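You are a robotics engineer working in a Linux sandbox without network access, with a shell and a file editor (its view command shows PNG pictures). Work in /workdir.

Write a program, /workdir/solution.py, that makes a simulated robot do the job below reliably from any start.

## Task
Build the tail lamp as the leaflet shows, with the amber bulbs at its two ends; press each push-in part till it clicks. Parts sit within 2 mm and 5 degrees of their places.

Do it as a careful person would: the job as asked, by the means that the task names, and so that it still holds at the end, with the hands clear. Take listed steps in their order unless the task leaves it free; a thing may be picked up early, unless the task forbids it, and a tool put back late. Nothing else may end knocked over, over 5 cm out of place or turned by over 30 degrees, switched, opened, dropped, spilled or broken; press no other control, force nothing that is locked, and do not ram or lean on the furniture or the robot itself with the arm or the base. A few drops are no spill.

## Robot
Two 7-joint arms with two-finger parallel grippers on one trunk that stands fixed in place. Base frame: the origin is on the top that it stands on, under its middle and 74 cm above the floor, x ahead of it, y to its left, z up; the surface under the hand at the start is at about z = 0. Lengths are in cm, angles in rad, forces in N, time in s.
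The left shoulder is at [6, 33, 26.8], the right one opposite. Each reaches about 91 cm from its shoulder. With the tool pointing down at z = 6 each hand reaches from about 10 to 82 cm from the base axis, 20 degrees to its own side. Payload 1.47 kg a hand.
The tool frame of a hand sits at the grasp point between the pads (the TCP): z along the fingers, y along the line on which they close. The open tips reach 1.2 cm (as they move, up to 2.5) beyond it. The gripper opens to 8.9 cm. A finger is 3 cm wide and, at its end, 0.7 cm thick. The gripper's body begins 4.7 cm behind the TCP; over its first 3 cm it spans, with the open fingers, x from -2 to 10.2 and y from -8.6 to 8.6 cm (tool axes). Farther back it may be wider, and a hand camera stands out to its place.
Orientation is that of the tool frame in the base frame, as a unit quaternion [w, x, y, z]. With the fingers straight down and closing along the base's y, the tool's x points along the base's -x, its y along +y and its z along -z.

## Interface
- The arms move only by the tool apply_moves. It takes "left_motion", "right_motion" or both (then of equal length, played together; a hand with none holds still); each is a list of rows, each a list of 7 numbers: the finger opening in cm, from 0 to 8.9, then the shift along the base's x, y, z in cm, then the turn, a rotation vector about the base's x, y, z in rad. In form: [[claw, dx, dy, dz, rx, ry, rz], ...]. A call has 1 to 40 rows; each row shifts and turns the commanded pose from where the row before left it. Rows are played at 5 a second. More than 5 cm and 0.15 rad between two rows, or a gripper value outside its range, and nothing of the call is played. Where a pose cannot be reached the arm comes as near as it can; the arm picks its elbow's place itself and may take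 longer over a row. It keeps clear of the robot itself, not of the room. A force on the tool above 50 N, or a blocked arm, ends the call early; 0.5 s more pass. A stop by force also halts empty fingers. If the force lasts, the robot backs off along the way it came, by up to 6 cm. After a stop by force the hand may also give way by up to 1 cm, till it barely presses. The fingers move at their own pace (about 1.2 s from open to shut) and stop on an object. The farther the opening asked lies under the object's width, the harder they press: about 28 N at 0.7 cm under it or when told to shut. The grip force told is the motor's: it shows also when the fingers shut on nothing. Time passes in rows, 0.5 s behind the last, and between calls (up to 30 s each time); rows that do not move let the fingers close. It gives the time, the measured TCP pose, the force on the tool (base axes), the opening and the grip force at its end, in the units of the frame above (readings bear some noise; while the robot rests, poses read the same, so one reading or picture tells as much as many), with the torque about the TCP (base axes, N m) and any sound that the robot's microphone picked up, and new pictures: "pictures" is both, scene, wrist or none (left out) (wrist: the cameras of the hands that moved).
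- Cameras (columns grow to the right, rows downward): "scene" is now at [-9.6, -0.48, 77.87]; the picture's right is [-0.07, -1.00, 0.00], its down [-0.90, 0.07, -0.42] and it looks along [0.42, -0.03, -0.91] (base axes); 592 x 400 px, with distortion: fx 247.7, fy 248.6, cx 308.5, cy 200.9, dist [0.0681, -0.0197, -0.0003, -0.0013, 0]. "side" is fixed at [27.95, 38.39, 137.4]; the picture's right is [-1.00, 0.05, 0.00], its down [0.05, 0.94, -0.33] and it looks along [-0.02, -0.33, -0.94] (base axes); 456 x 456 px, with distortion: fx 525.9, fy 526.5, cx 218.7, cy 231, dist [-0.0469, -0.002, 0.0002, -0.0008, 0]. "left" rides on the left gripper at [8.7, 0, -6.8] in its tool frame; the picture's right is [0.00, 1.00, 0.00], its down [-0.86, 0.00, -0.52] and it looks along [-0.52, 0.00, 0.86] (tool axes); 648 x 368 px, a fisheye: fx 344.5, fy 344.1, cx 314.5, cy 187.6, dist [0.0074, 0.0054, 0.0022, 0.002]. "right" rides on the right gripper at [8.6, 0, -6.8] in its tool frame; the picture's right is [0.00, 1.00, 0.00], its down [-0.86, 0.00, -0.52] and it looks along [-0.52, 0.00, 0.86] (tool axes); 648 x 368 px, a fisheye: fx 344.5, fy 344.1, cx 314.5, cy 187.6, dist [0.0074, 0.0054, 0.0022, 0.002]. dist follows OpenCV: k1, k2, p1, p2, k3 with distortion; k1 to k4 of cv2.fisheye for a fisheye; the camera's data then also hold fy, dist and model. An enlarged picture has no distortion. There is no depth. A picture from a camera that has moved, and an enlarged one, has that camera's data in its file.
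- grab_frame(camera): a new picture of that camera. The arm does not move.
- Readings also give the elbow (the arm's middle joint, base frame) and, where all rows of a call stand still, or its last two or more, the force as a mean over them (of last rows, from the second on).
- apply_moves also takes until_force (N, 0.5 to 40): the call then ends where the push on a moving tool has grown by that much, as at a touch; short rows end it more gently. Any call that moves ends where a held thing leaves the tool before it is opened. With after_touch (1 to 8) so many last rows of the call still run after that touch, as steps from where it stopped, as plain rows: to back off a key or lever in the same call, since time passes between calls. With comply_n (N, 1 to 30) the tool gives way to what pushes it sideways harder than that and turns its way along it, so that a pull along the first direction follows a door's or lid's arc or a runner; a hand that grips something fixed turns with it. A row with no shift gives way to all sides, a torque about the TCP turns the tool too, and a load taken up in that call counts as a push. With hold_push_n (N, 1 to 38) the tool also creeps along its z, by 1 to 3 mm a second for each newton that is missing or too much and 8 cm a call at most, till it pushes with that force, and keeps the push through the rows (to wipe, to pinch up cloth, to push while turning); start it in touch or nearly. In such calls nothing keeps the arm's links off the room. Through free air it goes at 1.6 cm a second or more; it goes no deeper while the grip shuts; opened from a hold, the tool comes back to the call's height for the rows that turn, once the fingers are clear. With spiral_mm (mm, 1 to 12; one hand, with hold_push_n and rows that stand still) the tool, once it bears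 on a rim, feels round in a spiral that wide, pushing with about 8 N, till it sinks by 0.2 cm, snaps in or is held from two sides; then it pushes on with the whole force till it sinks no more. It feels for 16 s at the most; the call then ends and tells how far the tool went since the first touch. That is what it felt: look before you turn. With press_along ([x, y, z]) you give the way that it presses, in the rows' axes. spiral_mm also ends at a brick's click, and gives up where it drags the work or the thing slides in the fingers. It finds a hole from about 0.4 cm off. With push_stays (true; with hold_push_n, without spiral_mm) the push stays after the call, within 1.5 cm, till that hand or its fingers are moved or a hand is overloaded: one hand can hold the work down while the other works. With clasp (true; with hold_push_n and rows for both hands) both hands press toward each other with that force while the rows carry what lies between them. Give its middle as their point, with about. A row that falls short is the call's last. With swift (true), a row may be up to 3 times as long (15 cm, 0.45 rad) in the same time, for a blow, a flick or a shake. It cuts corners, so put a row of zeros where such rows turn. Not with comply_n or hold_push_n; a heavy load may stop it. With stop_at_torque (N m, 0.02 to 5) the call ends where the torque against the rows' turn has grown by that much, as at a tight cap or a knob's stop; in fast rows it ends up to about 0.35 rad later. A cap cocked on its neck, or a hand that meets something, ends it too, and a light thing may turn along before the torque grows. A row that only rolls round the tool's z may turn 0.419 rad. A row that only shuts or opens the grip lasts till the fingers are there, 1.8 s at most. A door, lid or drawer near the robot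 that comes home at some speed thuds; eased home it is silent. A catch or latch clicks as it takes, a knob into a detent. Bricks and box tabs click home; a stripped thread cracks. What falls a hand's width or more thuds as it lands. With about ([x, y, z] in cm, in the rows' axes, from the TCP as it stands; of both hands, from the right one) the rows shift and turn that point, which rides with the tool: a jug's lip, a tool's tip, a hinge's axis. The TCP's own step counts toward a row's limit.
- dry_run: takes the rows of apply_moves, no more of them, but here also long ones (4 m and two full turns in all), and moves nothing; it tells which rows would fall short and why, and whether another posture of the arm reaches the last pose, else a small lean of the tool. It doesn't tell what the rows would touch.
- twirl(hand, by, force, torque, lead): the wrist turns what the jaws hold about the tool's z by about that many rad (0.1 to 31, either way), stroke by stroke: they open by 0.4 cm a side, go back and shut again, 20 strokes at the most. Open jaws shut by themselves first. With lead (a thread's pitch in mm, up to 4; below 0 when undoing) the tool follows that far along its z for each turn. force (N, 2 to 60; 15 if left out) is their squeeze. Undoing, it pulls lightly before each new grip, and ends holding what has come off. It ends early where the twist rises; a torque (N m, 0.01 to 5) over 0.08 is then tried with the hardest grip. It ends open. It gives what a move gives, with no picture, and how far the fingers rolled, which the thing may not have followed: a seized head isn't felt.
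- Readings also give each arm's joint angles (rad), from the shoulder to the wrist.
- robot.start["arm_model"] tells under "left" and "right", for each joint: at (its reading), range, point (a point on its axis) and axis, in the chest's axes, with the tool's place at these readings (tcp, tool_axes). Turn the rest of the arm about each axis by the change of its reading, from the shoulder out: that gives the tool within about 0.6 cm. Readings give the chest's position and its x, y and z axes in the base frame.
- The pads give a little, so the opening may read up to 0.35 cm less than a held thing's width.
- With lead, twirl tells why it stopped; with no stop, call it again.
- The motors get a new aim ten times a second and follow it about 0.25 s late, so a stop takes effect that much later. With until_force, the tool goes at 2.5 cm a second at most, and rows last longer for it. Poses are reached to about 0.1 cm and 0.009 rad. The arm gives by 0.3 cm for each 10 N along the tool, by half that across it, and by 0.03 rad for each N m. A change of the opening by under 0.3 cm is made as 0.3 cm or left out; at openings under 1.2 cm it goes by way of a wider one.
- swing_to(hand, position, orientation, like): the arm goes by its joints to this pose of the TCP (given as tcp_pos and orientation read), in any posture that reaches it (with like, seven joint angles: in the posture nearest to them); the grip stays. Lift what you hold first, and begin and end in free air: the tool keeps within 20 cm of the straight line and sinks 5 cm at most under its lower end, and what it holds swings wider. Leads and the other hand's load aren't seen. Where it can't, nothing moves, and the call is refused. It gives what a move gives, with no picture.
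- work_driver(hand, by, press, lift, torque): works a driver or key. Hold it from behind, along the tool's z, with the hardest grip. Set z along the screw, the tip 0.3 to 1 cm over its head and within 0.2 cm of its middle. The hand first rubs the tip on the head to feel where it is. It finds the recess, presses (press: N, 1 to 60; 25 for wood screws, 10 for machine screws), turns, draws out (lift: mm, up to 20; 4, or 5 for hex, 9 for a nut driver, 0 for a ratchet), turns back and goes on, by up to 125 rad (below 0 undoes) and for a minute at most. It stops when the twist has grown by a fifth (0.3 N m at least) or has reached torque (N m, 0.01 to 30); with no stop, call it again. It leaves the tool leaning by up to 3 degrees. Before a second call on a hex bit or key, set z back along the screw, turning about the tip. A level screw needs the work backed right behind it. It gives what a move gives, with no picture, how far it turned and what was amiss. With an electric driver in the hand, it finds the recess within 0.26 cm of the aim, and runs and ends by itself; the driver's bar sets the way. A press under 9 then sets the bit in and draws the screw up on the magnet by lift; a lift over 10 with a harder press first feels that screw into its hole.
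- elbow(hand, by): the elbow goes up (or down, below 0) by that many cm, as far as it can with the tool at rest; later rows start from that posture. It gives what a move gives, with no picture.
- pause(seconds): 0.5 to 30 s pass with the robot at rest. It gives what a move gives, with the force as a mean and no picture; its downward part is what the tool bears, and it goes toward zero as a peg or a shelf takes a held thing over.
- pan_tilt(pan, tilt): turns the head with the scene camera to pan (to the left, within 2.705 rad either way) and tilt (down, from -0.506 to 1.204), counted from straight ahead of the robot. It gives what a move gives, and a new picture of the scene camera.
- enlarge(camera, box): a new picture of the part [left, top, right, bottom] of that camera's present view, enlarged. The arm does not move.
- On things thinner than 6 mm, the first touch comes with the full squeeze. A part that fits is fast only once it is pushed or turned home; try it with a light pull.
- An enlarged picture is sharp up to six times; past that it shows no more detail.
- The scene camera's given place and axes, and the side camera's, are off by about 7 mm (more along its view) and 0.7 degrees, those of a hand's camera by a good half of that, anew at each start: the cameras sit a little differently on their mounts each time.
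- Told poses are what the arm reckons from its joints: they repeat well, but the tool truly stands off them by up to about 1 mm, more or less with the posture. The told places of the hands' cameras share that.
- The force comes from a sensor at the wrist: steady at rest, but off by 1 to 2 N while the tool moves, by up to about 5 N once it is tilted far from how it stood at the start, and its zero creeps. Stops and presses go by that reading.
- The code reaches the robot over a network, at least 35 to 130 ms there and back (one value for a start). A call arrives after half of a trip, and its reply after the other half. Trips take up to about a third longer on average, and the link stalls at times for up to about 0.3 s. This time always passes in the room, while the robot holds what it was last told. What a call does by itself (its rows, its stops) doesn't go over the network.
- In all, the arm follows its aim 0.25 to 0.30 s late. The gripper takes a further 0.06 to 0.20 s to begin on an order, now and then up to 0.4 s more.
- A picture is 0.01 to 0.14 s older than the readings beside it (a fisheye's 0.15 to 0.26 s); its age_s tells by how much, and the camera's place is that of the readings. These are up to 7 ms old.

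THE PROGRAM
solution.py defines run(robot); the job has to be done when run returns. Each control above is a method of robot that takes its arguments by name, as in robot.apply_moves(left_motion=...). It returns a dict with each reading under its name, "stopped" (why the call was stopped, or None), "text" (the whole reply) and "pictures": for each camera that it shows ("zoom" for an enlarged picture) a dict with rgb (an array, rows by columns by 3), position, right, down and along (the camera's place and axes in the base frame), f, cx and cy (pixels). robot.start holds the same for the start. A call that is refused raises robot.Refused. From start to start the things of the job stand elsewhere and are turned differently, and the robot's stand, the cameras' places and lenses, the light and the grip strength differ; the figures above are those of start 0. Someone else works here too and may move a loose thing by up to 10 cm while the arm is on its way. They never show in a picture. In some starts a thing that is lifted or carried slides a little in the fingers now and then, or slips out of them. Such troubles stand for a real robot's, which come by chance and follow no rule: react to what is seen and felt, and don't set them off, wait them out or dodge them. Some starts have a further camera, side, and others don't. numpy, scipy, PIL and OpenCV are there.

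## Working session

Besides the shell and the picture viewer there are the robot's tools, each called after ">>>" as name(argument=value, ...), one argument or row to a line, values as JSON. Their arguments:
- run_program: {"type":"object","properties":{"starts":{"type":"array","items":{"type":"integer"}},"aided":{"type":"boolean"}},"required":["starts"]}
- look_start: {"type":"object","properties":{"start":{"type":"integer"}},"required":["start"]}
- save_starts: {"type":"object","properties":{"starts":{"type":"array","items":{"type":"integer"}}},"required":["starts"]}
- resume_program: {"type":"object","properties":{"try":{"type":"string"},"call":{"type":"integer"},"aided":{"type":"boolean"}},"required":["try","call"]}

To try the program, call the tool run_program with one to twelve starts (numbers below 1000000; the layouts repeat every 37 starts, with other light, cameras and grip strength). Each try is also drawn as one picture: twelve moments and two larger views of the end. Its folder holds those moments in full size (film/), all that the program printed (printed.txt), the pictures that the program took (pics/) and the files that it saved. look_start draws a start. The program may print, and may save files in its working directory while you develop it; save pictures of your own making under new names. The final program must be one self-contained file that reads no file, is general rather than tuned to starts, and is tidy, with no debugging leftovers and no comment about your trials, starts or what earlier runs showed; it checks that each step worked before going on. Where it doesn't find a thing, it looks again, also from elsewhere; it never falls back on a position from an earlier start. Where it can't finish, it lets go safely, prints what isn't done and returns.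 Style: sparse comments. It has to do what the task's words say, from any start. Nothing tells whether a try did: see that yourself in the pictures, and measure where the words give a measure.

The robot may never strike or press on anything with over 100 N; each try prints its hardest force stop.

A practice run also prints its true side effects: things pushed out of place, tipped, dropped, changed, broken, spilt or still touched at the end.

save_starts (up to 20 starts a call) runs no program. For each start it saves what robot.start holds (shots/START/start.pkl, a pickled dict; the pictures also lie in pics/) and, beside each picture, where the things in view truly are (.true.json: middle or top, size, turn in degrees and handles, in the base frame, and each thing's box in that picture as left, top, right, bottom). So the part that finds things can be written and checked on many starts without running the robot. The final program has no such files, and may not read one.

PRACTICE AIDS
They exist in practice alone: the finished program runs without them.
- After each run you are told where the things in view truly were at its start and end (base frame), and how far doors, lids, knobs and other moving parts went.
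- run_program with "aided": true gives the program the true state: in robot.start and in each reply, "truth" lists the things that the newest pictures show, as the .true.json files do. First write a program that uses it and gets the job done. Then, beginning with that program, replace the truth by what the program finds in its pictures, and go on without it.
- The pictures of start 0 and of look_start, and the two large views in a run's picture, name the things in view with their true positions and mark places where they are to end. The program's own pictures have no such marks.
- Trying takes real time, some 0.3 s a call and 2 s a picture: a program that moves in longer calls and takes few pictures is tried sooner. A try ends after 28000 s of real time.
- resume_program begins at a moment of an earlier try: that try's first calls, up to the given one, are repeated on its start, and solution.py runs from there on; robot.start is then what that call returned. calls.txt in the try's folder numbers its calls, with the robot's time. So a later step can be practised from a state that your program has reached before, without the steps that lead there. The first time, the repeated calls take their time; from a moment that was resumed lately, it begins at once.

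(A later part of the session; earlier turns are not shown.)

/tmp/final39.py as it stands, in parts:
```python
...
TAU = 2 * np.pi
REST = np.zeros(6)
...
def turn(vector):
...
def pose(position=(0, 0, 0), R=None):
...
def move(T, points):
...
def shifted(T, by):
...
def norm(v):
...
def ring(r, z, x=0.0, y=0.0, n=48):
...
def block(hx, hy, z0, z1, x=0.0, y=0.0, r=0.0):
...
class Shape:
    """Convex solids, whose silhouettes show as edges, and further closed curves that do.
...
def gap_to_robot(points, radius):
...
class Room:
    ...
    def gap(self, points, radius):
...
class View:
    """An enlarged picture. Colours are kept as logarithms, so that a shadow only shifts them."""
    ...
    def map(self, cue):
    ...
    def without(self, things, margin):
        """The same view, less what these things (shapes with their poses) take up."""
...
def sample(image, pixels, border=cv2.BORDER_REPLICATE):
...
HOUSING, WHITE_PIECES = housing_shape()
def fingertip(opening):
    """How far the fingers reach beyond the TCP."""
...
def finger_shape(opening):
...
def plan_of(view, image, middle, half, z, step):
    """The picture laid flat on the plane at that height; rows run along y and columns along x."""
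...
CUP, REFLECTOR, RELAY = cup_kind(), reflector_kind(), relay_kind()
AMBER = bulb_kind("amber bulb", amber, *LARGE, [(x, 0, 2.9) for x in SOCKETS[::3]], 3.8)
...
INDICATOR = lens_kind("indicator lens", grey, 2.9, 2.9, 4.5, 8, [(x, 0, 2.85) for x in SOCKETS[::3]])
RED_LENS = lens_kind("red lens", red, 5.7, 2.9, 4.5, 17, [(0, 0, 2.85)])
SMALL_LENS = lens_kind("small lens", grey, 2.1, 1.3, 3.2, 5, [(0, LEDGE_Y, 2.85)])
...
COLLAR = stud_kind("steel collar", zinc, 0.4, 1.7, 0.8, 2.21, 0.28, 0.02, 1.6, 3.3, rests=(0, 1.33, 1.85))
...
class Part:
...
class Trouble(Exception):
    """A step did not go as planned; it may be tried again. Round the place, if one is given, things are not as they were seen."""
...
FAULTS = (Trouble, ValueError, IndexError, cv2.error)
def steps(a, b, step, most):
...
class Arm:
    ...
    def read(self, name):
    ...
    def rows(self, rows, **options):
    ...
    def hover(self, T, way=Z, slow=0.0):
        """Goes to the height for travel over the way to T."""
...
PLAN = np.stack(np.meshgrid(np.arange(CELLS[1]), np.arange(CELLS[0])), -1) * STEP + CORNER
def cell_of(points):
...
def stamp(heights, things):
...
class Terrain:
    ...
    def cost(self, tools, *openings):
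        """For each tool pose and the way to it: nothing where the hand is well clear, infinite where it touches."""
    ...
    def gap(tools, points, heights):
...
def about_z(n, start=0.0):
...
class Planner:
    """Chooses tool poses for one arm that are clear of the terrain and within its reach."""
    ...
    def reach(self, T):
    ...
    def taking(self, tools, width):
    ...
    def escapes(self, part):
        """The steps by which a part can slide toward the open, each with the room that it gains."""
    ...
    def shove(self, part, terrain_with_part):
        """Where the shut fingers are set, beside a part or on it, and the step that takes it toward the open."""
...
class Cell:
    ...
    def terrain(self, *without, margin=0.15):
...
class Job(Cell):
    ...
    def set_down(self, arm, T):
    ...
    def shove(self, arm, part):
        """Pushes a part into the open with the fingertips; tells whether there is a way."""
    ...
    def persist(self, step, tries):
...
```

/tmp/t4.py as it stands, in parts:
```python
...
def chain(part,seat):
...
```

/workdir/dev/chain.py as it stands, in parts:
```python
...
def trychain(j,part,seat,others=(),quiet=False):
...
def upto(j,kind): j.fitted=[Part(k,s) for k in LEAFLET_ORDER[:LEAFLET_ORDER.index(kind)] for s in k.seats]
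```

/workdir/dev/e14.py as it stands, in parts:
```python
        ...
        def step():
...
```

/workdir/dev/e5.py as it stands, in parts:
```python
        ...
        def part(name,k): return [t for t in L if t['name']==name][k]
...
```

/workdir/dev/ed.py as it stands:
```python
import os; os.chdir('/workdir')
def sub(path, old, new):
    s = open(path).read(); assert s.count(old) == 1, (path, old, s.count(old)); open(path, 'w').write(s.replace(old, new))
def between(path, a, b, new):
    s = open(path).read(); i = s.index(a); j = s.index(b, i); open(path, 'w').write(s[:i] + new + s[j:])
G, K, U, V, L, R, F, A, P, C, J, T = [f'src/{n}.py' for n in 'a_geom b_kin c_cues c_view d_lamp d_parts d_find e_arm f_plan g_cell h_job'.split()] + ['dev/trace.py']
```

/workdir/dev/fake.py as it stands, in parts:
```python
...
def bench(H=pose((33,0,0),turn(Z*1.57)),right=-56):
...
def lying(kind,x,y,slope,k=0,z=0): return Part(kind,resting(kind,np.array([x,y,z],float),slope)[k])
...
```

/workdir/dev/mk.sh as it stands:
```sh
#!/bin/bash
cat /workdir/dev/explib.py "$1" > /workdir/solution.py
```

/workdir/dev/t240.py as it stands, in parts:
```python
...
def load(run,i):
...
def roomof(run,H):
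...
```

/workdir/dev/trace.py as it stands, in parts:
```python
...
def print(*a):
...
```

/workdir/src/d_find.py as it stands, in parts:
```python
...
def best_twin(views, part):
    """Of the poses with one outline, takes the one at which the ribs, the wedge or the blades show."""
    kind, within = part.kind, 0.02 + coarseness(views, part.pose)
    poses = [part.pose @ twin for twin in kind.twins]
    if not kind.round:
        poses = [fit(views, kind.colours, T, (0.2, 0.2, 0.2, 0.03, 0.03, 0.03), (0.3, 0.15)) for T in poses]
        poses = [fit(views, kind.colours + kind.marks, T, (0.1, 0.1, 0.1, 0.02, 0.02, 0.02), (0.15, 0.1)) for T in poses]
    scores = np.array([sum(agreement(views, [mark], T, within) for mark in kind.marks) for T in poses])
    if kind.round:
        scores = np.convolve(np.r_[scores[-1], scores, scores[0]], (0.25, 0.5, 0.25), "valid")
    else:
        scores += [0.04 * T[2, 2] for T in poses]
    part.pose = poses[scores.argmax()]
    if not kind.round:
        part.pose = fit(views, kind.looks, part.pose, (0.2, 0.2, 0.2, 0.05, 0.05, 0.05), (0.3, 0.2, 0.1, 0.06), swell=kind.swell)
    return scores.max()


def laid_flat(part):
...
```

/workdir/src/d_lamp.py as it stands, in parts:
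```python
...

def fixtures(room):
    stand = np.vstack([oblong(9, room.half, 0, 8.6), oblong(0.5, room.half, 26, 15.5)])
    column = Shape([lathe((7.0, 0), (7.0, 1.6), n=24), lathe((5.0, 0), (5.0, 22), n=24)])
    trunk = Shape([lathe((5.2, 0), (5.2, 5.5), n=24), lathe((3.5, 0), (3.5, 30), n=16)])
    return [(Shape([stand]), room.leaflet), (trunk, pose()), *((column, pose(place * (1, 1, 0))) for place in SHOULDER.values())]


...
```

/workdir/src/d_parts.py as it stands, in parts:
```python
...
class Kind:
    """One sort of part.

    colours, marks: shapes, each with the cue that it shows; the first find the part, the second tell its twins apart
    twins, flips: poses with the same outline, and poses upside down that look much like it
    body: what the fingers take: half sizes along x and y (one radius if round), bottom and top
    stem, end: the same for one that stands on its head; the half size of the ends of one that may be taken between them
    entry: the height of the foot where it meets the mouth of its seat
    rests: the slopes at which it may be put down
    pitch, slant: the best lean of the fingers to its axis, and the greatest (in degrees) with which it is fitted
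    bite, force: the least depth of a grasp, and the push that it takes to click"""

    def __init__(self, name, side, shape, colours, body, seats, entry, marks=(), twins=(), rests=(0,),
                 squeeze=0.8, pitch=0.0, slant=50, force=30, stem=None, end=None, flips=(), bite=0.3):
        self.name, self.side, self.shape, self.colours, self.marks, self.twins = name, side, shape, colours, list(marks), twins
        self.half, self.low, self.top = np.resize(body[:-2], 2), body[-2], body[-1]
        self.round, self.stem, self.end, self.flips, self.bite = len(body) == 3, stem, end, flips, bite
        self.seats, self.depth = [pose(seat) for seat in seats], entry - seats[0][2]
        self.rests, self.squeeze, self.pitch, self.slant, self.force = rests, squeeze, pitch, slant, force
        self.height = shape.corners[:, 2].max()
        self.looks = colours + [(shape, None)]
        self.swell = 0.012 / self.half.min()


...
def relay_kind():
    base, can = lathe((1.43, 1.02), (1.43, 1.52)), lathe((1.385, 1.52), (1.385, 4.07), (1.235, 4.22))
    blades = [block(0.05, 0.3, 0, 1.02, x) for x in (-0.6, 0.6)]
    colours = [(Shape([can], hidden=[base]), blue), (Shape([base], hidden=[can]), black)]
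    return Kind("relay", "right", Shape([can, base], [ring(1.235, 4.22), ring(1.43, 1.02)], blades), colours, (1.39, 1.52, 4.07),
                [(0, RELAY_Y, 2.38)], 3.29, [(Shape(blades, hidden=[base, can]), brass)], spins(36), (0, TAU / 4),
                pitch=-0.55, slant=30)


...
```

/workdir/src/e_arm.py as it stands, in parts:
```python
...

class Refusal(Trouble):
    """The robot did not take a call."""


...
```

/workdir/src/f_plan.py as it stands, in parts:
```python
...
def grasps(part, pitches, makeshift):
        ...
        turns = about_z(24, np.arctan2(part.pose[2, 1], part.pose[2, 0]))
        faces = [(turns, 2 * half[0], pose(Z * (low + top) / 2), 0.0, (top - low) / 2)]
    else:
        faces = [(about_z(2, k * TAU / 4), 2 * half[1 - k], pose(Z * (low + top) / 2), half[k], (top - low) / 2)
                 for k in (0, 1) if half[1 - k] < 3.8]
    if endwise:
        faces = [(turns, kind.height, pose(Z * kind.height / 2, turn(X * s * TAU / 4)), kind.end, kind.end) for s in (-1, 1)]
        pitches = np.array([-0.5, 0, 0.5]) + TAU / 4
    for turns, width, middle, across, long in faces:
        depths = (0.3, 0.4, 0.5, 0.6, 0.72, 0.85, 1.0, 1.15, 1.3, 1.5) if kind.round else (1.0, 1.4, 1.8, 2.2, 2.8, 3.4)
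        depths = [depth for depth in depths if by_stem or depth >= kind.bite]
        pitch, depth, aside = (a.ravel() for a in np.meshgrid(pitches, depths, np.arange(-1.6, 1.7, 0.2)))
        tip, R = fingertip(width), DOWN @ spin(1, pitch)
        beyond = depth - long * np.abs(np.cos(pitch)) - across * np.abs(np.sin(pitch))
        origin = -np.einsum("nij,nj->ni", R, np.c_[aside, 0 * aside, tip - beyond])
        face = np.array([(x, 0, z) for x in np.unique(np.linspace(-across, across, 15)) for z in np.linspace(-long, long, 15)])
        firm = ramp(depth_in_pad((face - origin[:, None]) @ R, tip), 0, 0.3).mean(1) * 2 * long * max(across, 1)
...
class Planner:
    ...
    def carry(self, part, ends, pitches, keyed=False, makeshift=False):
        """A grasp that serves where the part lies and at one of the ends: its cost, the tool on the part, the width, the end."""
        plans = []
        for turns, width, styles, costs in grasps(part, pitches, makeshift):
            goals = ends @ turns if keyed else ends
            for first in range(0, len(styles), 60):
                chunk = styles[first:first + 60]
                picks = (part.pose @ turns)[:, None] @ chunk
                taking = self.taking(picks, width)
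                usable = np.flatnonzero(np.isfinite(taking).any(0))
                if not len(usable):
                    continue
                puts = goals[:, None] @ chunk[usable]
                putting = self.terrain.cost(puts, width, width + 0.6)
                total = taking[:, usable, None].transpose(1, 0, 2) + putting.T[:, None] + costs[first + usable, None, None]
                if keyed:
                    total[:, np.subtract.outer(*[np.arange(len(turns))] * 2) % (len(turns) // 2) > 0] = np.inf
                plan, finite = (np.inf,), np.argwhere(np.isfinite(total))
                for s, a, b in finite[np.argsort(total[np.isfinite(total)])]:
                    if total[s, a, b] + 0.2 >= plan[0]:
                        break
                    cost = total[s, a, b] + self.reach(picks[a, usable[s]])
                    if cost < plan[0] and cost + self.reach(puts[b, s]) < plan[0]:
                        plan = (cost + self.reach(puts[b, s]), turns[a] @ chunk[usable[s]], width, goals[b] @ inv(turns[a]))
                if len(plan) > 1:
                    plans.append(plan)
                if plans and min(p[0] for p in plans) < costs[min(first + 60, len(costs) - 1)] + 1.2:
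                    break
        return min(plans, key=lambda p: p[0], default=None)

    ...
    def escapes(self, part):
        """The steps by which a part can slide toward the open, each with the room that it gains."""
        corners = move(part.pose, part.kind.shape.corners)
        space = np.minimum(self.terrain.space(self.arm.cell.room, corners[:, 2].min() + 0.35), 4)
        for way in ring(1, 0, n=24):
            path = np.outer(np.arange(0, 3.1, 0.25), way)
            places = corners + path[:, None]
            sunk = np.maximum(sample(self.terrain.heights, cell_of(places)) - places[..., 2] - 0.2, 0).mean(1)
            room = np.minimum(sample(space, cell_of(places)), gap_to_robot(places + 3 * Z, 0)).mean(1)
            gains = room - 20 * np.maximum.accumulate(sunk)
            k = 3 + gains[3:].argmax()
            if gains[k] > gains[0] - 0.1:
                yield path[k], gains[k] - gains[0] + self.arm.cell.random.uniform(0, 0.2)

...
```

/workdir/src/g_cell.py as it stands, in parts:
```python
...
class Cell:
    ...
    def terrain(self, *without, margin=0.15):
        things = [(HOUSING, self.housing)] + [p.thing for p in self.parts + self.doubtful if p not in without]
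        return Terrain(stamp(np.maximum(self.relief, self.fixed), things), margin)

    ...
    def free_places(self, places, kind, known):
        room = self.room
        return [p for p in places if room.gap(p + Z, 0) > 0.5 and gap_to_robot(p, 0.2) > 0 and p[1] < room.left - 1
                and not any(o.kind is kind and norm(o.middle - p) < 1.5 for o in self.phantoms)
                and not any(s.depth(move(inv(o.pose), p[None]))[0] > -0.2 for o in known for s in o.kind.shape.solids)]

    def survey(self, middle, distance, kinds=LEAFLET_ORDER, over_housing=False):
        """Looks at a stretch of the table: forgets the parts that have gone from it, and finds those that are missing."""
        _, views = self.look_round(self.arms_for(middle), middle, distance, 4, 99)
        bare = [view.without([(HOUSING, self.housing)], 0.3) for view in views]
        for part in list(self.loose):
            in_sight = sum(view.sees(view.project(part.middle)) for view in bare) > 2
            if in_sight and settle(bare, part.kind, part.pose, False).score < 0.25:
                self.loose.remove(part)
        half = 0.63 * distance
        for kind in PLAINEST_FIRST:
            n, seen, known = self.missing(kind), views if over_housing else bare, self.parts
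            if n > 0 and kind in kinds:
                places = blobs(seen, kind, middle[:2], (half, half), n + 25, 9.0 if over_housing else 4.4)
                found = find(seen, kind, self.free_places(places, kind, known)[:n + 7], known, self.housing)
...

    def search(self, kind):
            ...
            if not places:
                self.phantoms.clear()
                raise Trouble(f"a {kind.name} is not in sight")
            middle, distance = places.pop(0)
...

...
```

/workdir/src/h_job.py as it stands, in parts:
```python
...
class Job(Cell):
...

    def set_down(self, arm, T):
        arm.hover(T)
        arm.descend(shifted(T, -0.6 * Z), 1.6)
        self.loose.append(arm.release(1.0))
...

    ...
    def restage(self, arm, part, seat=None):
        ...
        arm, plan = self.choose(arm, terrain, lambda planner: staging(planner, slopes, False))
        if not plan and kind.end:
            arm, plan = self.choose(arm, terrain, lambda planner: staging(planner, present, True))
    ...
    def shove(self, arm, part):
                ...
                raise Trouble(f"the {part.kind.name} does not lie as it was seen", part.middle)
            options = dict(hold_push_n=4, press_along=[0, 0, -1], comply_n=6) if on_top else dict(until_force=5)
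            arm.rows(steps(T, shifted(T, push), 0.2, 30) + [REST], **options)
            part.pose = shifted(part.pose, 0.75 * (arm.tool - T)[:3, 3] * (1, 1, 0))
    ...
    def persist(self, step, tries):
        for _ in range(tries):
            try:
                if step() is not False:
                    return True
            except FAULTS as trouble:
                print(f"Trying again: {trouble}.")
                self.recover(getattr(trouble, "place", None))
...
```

```bash
cd /workdir && python - <<'E'
exec(open('dev/ed.py').read())
sub(L,'''def fixtures(room):''','''def measure_wall(room, views):
    """Sets the right wall by the hand's camera, which sees its foot far better than the head does."""
    feet = []
    for view in views:
        grid, plan, seen = plan_of(view, view.map(green), (35, room.right - 1), (25, 4), 0, 0.2)
        table = seen.all(0) & (plan[-4:].min(0) > 0.5)
        feet += list(grid[0, 0, 1] + 0.2 * (plan[:, table] < 0.5).sum(0))
    if len(feet) > 100:
        room.right = np.median(feet) + 0.4


def fixtures(room):''')
sub(C,'''        return Terrain(stamp(np.maximum(self.relief, self.fixed), things), margin)''','''        wall = 30 * (PLAN[..., 1] < self.room.right).astype(np.float32)
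        return Terrain(stamp(np.maximum(self.relief, self.fixed) + wall, things), margin)''')
sub(C,'''if room.gap(p + Z, 0) > 0.5 and gap_to_robot''','''if room.gap(p + (0, 0.7, 1), 0) > 0.5 and gap_to_robot''')
sub(C,'''        bare = [view.without([(HOUSING, self.housing)], 0.3) for view in views]
''','''        measure_wall(self.room, views)
        bare = [view.without([(HOUSING, self.housing)], 0.3) for view in views]
''')
sub(C,'''raise Trouble(f"a {kind.name} is not in sight")''','''raise Lost(f"a {kind.name} is not in sight")''')
sub(A,'''class Refusal(Trouble):''','''class Lost(Trouble):
    """A search of the whole table has not found a part."""


class Refusal(Trouble):''')
sub(J,'''        for _ in range(tries):
            try:
                if step() is not False:
                    return True
            except FAULTS as trouble:
''','''        while tries > 0:
            tries -= 1
            try:
                if step() is not False:
                    return True
            except FAULTS as trouble:
                tries -= 5 * isinstance(trouble, Lost)
''')
sub(J,'''    def set_down(self, arm, T):
        arm.hover(T)''','''    def set_down(self, arm, T):
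        T = shifted(T, -Z * move(T @ arm.part.pose, arm.part.kind.shape.corners)[:, 2].min())
        arm.hover(T)''')
sub(J,'''            options = dict(hold_push_n=4, press_along=[0, 0, -1], comply_n=6) if on_top else dict(until_force=5)
            arm.rows(steps(T, shifted(T, push), 0.2, 30) + [REST], **options)''','''            options = dict(hold_push_n=6, press_along=[0, 0, -1], comply_n=7) if on_top else dict(until_force=5)
            arm.rows([REST] * 6 * bool(on_top) + steps(T, shifted(T, push), 0.15, 30) + [REST], **options)''')
between(P,'''    if kind.round:
        turns = about_z(24, np.arctan2(part.pose[2, 1]''','''    for turns, width, middle, across, long in faces:''','''    if kind.round:
        sides = [(about_z(24, np.arctan2(part.pose[2, 1], part.pose[2, 0])), 0.0, half[0])]
    else:
        sides = [(about_z(2, k * TAU / 4), half[k], half[1 - k]) for k in (0, 1)]
    faces = [(turns, 2 * y, pose(Z * (low + top) / 2), x, (top - low) / 2) for turns, x, y in sides if y < 3.8]
    if endwise:
        faces = [(turns, kind.height, pose(Z * kind.height / 2, turn(X * s * TAU / 4)), kind.end or x, kind.end or y)
                 for turns, x, y in sides for s in (-1, 1)]
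        pitches = np.linspace(-0.7, 0.7, 3 if kind.round else 9) + TAU / 4
''')
sub(P,'''        pitches = np.linspace(-0.7, 0.7, 3 if kind.round else 9) + TAU / 4
''','''        pitches = TAU / 4 + (np.linspace(-0.5, 0.5, 3) if kind.round else np.linspace(-0.7, 0.7, 9))
''')
sub(J,'''        if not plan and kind.end:''','''        if not plan and (kind.end or not kind.round):''')
sub(R,'''                pitch=-0.55, slant=30)''','''                pitch=-0.55, slant=30, end=0.65)''')
sub(R,'''the half size of the ends of one that may be taken between them''','''the half size of the ends of a round one that may be taken by them''')
between(P,'''        corners = move(part.pose, part.kind.shape.corners)
        space = np.minimum(self.terrain.space''','''            k = 3 + gains[3:].argmax()''','''        room, corners = self.arm.cell.room, move(part.pose, part.kind.shape.corners)
        space = np.minimum(self.terrain.space(room, corners[:, 2].min() + 0.35), 4)
        for way in ring(1, 0, n=24):
            path = np.outer(np.arange(0, 3.1, 0.25), way)
            places, middles = corners + path[:, None], part.middle * (1, 1, 0) + path
            sunk = np.clip(sample(self.terrain.heights, cell_of(places)) - places[..., 2] - 0.2, 0, 1).mean(1)
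            free = np.minimum(sample(space, cell_of(places)), gap_to_robot(places + 3 * Z, 0)).mean(1)
            reachable = np.minimum([gap_to_robot(middles + 3 * Z, 0), room.gap(middles + 12 * Z, 0), middles[:, 0] - 8], 12)
            gains = free + 0.4 * reachable.sum(0) - 20 * np.maximum.accumulate(sunk)
''')
E
grep -n "class Shape" -A16 src/*.py | cut -c1-170
cat > dev/t_wall2.py <<'E'
exec(open('/workdir/dev/t240.py').read().split("if __name__")[0])
for d in sorted(glob.glob('/workdir/runs/03[78]_start*')):
    run=os.path.basename(d); P_=pickle.load(open(d+'/log.pkl','rb'))
    P_=P_ if isinstance(P_,list) else P_['pics']
    idx=[i for i,p in enumerate(P_) if 'survey' in p['tag']][:4]
    r=roomof(run,P_[idx[0]]['housing'][:2,3]); old=r.right; each=[]
    vs=[View(load(run,i),P_[i]['mount'],P_[i]['white']).without([(finger_shape(8.9),P_[i]['tool'])],.1).without(fixtures(r),.3) for i in idx]
    for v in vs:
        r.right=old; measure_wall(r,[v]); each.append(None if r.right==old else round(float(r.right),1))
    r.right=old; measure_wall(r,vs); print(run,round(old,1),round(r.right,1),each)
E
python dev/t_wall2.py
```

```text
src/a_geom.py:150:class Shape:
src/a_geom.py-151-    """Convex solids, whose silhouettes show as edges, and further closed curves that do.
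src/a_geom.py-152-
src/a_geom.py-153-    Hidden solids only cover what lies behind them; the first `clear` solids cover nothing."""
src/a_geom.py-154-
src/a_geom.py-155-    def __init__(self, solids, curves=(), hidden=(), clear=0):
src/a_geom.py-156-        self.solids = [Solid(s) for s in solids] + [Solid(s, False) for s in hidden]
src/a_geom.py-157-        self.opaque = self.solids[clear:]
src/a_geom.py-158-        self.curves = list(curves)
src/a_geom.py-159-        self.corners = np.vstack([s.corners for s in self.solids])
src/a_geom.py-160-        self.middle = (self.corners.min(0) + self.corners.max(0)) / 2
src/a_geom.py-161-        self.radius = norm(self.corners - self.middle).max()
src/a_geom.py-162-
src/a_geom.py-163-    def edges(self, eye, step, outline=False):
src/a_geom.py-164-        """Points on the edges seen from eye, and their directions; with outline, only those against the background."""
src/a_geom.py-165-        lines = [along(s.silhouette(eye), step) for s in self.solids if s.drawn]
src/a_geom.py-166-        lines += [] if outline else [along(c, step) for c in self.curves]
037_start25 -65.2 -64.0 [None, None, -64.0, None]
037_start26 -49.3 -49.1 [None, None, -49.1, -49.1]
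037_start30 -48.1 -49.1 [-49.3, -49.3, -49.1, -49.1]
037_start31 -62.6 -64.0 [None, None, -64.0, None]
037_start32 -48.3 -49.3 [None, None, -49.3, -49.3]
037_start33 -59.8 -59.2 [None, None, -59.2, None]
037_start34 -54.0 -53.8 [None, None, None, None]
037_start35 -58.7 -59.1 [None, None, -59.1, None]
037_start36 -62.7 -63.9 [None, None, -63.9, None]
037_start57 -64.3 -64.5 [None, None, -64.5, None]
037_start58 -57.7 -58.9 [None, None, -58.9, None]
037_start60 -52.2 -53.8 [None, None, -53.8, -53.8]
038_start222 -62.3 -63.9 [None, None, -63.9, None]
038_start224 -59.6 -59.0 [None, None, -59.0, None]
038_start225 -63.9 -64.3 [None, None, -64.3, None]
038_start226 -58.7 -59.1 [None, None, -59.1, None]
038_start228 -52.6 -54.2 [None, None, -54.2, -54.2]
038_start230 -54.1 -54.1 [None, None, None, None]
038_start231 -53.9 -53.9 [None, None, None, None]
038_start233 -54.7 -54.1 [None, None, -54.1, None]
038_start235 -53.8 -53.8 [None, None, None, None]
038_start236 -68.0 -68.6 [-68.6, None, None, None]
038_start239 -53.4 -54.0 [None, None, -54.0, -54.0]
038_start241 -57.5 -59.1 [None, None, -59.1, None]
```

```bash
cd /workdir && python - <<'E'
exec(open('dev/ed.py').read())
between(L,'''        table = seen.all(0) & (plan[-4:]''','''    if len(feet) > 100:''','''        foot = ((plan > 0.5) & seen).argmax(0)
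        feet += [grid[k, n, 1] for n, k in enumerate(foot) if k > 2 and seen[k - 3, n]]
''')
E
python dev/t_wall2.py | awk '{printf "%s %s>%s; ", $1,$2,$3}'; echo
cat > dev/t_w3.py <<'E'
exec(open('/workdir/dev/chain.py').read())
def tray(j,x0,x1,y0,y1): stamp(j.fixed,[(Shape([block((x1-x0)/2,(y1-y0)/2,0,.9)]),pose(((x0+x1)/2,(y0+y1)/2,0)))])
def onside(kind,x,y,yaw,k=1,s=1):
    R=turn(Z*yaw)@(turn(X*s*TAU/4) if k else turn(Y*s*TAU/4)); c=(kind.shape.corners-kind.shape.middle)@R.T
    return Part(kind,pose(np.array([x,y,-c[:,2].min()])-R@kind.shape.middle,R))
if sys.argv[1]=='a':
    for wall,x,yaw in ((-59.5,37.4,0),(-59.5,37.4,np.pi),(-49.5,30,0),(-64.5,22,np.pi),(-54.5,50,0),(-54.5,30,1.57),(-54.5,30,-1.57),(-54.5,30,.7)):
        r,j=bench(pose((35.5,2.2,0),turn(Z*-1.536)),wall+.4); upto(j,RELAY); tray(j,27,52,-43,-19)
        p=onside(RELAY,x,0,yaw,0); p.pose=shifted(p.pose,Y*(wall-move(p.pose,RELAY.shape.corners)[:,1].min()))
        trychain(j,p,RELAY.seats[0])
else:
    for x,y,yaw,s in ((17,-38.7,2.83,1),(17,-38.7,2.83,-1),(15.85,-45.5,2.78,1),(11.5,-46.4,.1,1),(17,-35,1.2,1),(17.5,-30,0,1)):
        r,j=bench(pose((24.6,1.7,0),turn(Z*np.radians(-169))),-54.1); upto(j,SMALL_LENS); tray(j,20.5,45,-41,-17); j.room.leaflet=pose((48.3,10.7,0))
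        trychain(j,onside(SMALL_LENS,x,y,yaw,1,s),SMALL_LENS.seats[0])
E
(timeout 420 python dev/t_w3.py a > /tmp/a.txt 2>&1 &) ; timeout 420 python dev/t_w3.py b; sleep 1; cat /tmp/a.txt
```

```text
037_start25 -65.2>-64.0; 037_start26 -49.3>-49.1; 037_start30 -48.1>-49.3; 037_start31 -62.6>-64.0; 037_start32 -48.3>-49.3; 037_start33 -59.8>-59.2; 037_start34 -54.0>-54.0; 037_start35 -58.7>-59.1; 037_start36 -62.7>-63.9; 037_start57 -64.3>-64.5; 037_start58 -57.7>-58.9; 037_start60 -52.2>-53.8; 038_start222 -62.3>-63.9; 038_start224 -59.6>-59.0; 038_start225 -63.9>-64.3; 038_start226 -58.7>-59.1; 038_start228 -52.6>-54.2; 038_start230 -54.1>-54.1; 038_start231 -53.9>-54.1; 038_start233 -54.7>-54.1; 038_start235 -53.8>-53.8; 038_start236 -68.0>-68.6; 038_start239 -53.4>-54.0; 038_start241 -57.5>-59.1; 
small lens [ 17.  -38.7   1.3] t90 y72: r50/40>[ 29. -11.]t90 r20/70>[ 50. -14.]t0 r10 DIRECT gap 2.8 59s
small lens [ 17.  -38.7   1.3] t90 y-108: r40/40>[ 37. -11.]t90 r30/60>[ 29. -11.]t0 r0 DIRECT gap 2.1 52s
small lens [ 15.8 -45.5   1.3] t90 y69: side shove[ 2.2 -1.3] l30/60>[35. 19.]t0 l0 DIRECT gap 1.4 109s
relay [ 37.4 -58.1   1.4] t90 y0: r31/29>[50. -7.]t90 r33/60>[ 21. -12.]t0 r20 DIRECT gap 5.4 23s
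relay [ 37.4 -58.1   1.4] t90 y180: r31/29>[21.  2.]t90 l60 DIRECT gap 5.2 18s
relay [ 30.  -48.1   1.4] t90 y0: l30/0>[34. 25.]t90 l25 !a pose is out of reach r30/60>[21. -5.]t0 r20 DIRECT gap 3.0 25s
relay [ 22.  -63.1   1.4] t90 y180: r30/0>[21.  2.]t90 l60 DIRECT gap 5.2 19s
relay [ 50.  -53.1   1.4] t90 y0: r31/29>[50. -7.]t90 r33/60>[ 21. -12.]t0 r20 DIRECT gap 5.4 21s
relay [ 30.  -52.4   1.4] t90 y90: r60/30>[21. -5.]t0 r20 DIRECT gap 3.4 4s
relay [ 30.  -52.4   1.4] t90 y-90: r30/30>[21.  2.]t90 r20/70>[ 21. -12.]t0 r20 DIRECT gap 6.9 14s
relay [ 30.  -52.7   1.4] t90 y40: NONE gap 9.0 12s
```

```bash
cd /workdir && python - <<'E'
exec(open('dev/ed.py').read())
sub(P,'''                    cost = total[s, a, b] + self.reach(picks[a, usable[s]])
                    if cost < plan[0] and''','''                    cost = total[s, a, b] + self.reach(picks[a, usable[s]]) if np.isfinite(taking[a, usable[s]]) else np.inf
                    if np.isinf(cost):
                        taking[a, usable[s]] = np.inf
                    elif cost < plan[0] and''')
E
cat > dev/t_w4.py <<'E'
exec(open('/workdir/dev/t_w3.py').read().split("if sys.argv")[0])
wall=-54.5
r,j=bench(pose((35.5,2.2,0),turn(Z*-1.536)),wall+.4); upto(j,RELAY); tray(j,27,52,-43,-19)
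p=onside(RELAY,30,0,.7,0); p.pose=shifted(p.pose,Y*(wall-move(p.pose,RELAY.shape.corners)[:,1].min())); j.loose=[p]
pl=Planner(j.arms['right'],j.terrain(p))
print([(s[:2].round(1).tolist(),round(g,1)) for s,g in pl.escapes(p)])
_pl=Planner.place
def place(s,tools,w,extra=0):
    c=s.terrain.cost(tools,w,w+.6); print(len(tools),np.isfinite(c).sum(),np.isfinite(extra).sum(),np.isfinite(c+extra).sum()); return _pl(s,tools,w,extra)
Planner.place=place
for side in j.arms: print(Planner(j.arms[side],j.terrain(p)).shove(p,j.terrain()))
E
python dev/t_w4.py & timeout 200 python dev/t_w3.py b; wait
```

```text
[([1.0, 0.0], np.float64(0.1)), ([2.9, 0.8], np.float64(0.5)), ([2.6, 1.5], np.float64(1.1)), ([2.1, 2.1], np.float64(1.7)), ([1.5, 2.6], np.float64(2.4)), ([0.8, 2.9], np.float64(2.8)), ([0.0, 3.0], np.float64(2.9)), ([-0.8, 2.9], np.float64(2.7)), ([-1.5, 2.6], np.float64(2.3)), ([-2.1, 2.1], np.float64(1.9)), ([-2.6, 1.5], np.float64(1.2)), ([-2.9, 0.8], np.float64(0.5)), ([-1.2, 0.0], np.float64(0.2))]
1768 0 0 0
None
1768 0 0 0
None
small lens [ 17.  -38.7   1.3] t90 y72: r50/40>[ 29. -11.]t90 r20/70>[ 50. -14.]t0 r10 DIRECT gap 2.8 57s
small lens [ 17.  -38.7   1.3] t90 y-108: r40/40>[ 37. -11.]t90 r30/60>[ 29. -11.]t0 r0 DIRECT gap 2.1 52s
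small lens [ 15.8 -45.5   1.3] t90 y69: side shove[ 2.2 -1.3] l30/60>[35. 19.]t0 l0 DIRECT gap 1.4 82s
```

```bash
cd /workdir && python - <<'E'
exec(open('dev/ed.py').read())
between(P,'''                ahead = (foot + tips - lowest)''','''        if not choices:''','''                for low in (lowest, np.r_[R[:2, 2] * fingertip(0), lowest[2]])[:1 + lean.any()]:
                    ahead = (foot + tips - low)[:, None] - corners[::3]
                    meeting = (np.abs(ahead @ np.cross(Z, way)) < 0.45) & (ahead[..., 2] < 0)
                    if meeting.any():
                        behind = foot - way * ((ahead[meeting] @ way).max() + 0.5)
                        choices.append((pose(behind - low, R), step + 0.6 * way, norm(lean) - 2 * gain, False))
''')
E
python dev/t_w4.py | cut -c1-200 | tail -12; cat runs/03[2-9]_start*/printed.txt | grep -o "the [a-z ]* slipped out" | sort | uniq -c; for f in $(grep -l "slipped out" runs/03[2-8]_start*/log.txt); do echo $f; grep -B9 "slipped out" $f | grep -v "^< \(find\|best\|insp\|stand\)\|swing" | cut -c1-175 | tail -6; done | head -70
```

```text
[([1.0, 0.0], np.float64(0.1)), ([2.9, 0.8], np.float64(0.5)), ([2.6, 1.5], np.float64(1.1)), ([2.1, 2.1], np.float64(1.7)), ([1.5, 2.6], np.float64(2.4)), ([0.8, 2.9], np.float64(2.8)), ([0.0, 3.0], 
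2600 2 2 2
None
2600 2 2 2
(np.float64(8.730198439058427), array([[  0.  ,   1.  ,  -0.  ,  33.93],
       [  0.81,  -0.  ,  -0.58, -51.29],
       [ -0.58,   0.  ,  -0.81,   3.  ],
       [  0.  ,   0.  ,   0.  ,   1.  ]]), array([-1.85,  0.  ,  0.  ]), np.False_)
      1 the relay slipped out
runs/032_start114/log.txt
> insert left {[-14.3   0.    1.6] t0 y0}
> line_up left {[-14.3   0.    1.6] t0 y0} 0
< refit_housing [V124] = [{[40.41 -5.94  0.03] t0 y-82} 0.96] moved [-0.13 -0.07  0.03] 0.002 0.1s
< line_up  = [{[38.42  8.65  5.92] t180 y-82} False]  0.3s
  609 apply l [-0.16 -0.06 -7.58] until_force=3.5 -> [38.43  8.62 10.52] t0 F[-0.5  0.2  0.6] w0.80 g0  STOP  the held thing left the tool 
## Trying again: the steel collar slipped out.
runs/032_start158/log.txt
> pick left <steel collar [38.57 21.37  2.05] t1 y0 s0.68> {[ 0.39 -0.11  4.2 ] t180 y165} 1.60
  853 apply l [0. 0. 0.]  -> [39.44 22.97 12.67] t0 F[-0.7 -0.7 -0.3] w2.31 g0   
  855 apply l [ 0.   -0.   -6.02] until_force=3.5 -> [38.94 21.27  5.19] t0 F[-0.6 -0.2 -0.4] w2.31 g0   
  856 apply l [0. 0. 0.]  -> [38.95 21.27  5.19] t0 F[-0.6 -0.2 -0.2] w1.60 g18   
  857 apply l [0.   0.   7.76]  -> [38.93 21.24 12.93] t0 F[-0.8 -0.4 -0.4] w1.60 g18   
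## Trying again: the steel collar slipped out.
runs/035_start200/log.txt
  625 apply l [0. 0. 0.]  -> [33.51 22.13 11.51] t0 F[ 1.1 -0.1  1.3] w2.28 g0   
  628 apply l [-0.   -0.   -8.59] until_force=3.5 -> [34.49 21.92  2.96] t36 F[ 1.  -0.4 -0.2] w2.23 g0   
  629 apply l [0. 0. 0.]  -> [34.49 21.92  3.03] t36 F[ 1.1 -0.4  2. ] w1.56 g21   
  630 apply l [0.   0.   9.07]  -> [34.52 21.94 12.04] t36 F[ 0.9 -0.3 -0.5] w1.56 g21   
> set_down left {[33.94 -6.    3.53] t140 y-0}
## Trying again: the steel collar slipped out.
runs/036_start28/log.txt
> pick right <amber bulb [ 41.06 -15.81   1.94] t0 y160 s1.00> {[-0.    0.    4.61] t180 y150} 1.96
  273 apply r [0. 0. 0.]  -> [ 38.75 -15.75  13.2 ] t0 F[-0.8  0.5 -0.6] w2.65 g0   
  275 apply r [-0.    0.   -5.85] until_force=3.5 -> [ 41.05 -15.82   4.78] t0 F[-0.3 -0.1 -0.1] w2.65 g0   
  276 apply r [0. 0. 0.]  -> [ 41.05 -15.82   4.8 ] t0 F[-0.3 -0.1 -0.1] w1.92 g28   
  277 apply r [0.   0.   8.11]  -> [ 41.06 -15.82  12.91] t0 F[-0.3  0.4 -0.7] w1.92 g28   
## Trying again: the amber bulb slipped out.
runs/037_start35/log.txt
  688 apply l [0. 0. 0.]  -> [26.08 33.03 54.25] t0 F[0.2 0.6 0.4] w3.49 g0   
  692 apply l [-0.06 -0.   -8.42] until_force=3.5 -> [ 19.11 -31.82   3.19] t18 F[0.3 0.7 0.3] w3.49 g0   
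  693 apply l [0. 0. 0.]  -> [ 19.12 -31.82   3.19] t18 F[0.4 0.6 0.4] w2.84 g27   
  694 apply l [0.09 0.01 9.15]  -> [ 19.14 -31.79  11.23] t17 F[ 0.4  0.6 -0.1] w2.00 g0  STOP  the held thing left the tool 
## Trying again: the relay slipped out.
```

```bash
cd /workdir && python - <<'E'
exec(open('dev/ed.py').read())
sub(L,'''    if len(feet) > 100:
''','''    if len(feet) > 100 and np.ptp(np.percentile(feet, (30, 70))) < 0.7:
''')
E
python dev/t_wall2.py | awk '{printf "%s>%s; ", $2,$3}'; echo; ./mk.sh final; awk 'length>130' solution.py; diff /tmp/final39.py solution.py | grep -c '^[<>]'
cat > /tmp/q.py <<'E'
exec(open('/workdir/dev/t_w3.py').read().split("if sys.argv")[0])
r,j=bench(pose((33,0,0),turn(Z*1.57)),-49.1)
for kind,x,y,sl in ((CUP,40,30,1.25),(AMBER,30,25,TAU/4),(INDICATOR,40,-38,0),(INDICATOR,35,-42,TAU/4),(RED_LENS,45,-35,0),(REFLECTOR,25,-40,1.25),(COLLAR,30,30,1.33),(RELAY,30,-42,0)):
    upto(j,kind); trychain(j,lying(kind,x,y,sl),kind.seats[0])
n=[0]
def st():
    n[0]+=1; raise Lost('x')
j.recover=lambda p:None; print(j.persist(st,30),n)
E
timeout 150 python /tmp/q.py | grep -v Trying
```

```text
-65.2>-64.0; -49.3>-49.1; -48.1>-49.3; -62.6>-64.0; -48.3>-49.3; -59.8>-59.2; -54.0>-54.0; -58.7>-59.1; -62.7>-63.9; -64.3>-64.5; -57.7>-58.9; -52.2>-53.8; -62.3>-63.9; -59.6>-59.0; -63.9>-64.3; -58.7>-59.1; -52.6>-54.2; -54.1>-54.1; -53.9>-54.1; -54.7>-54.1; -53.8>-53.8; -68.0>-68.6; -53.4>-54.0; -57.5>-59.1; 
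2210 solution.py
80
reflector cup [40.  30.   2.3] t72 y0: l42 DIRECT gap 9.0 1s
amber bulb [30. 25.  1.] t90 y0: l60/30>[40. 22.]t0 l0 DIRECT gap 6.9 2s
indicator lens [ 40.  -38.    2.2] t0 y0: r0 DIRECT gap 9.0 1s
indicator lens [ 35.  -42.    2.9] t90 y0: r10/10>[ 40. -25.]t90 l40 DIRECT gap 5.4 47s
red lens [ 45.  -35.    2.2] t0 y0: r0 DIRECT gap 9.0 0s
round reflector [ 25.  -40.    1.5] t72 y0: r62 DIRECT gap 8.4 1s
steel collar [30.  30.   0.6] t76 y0: l56 DIRECT gap 6.3 0s
relay [ 30.  -42.    2.1] t0 y0: r20 DIRECT gap 8.9 1s
False [5]
```

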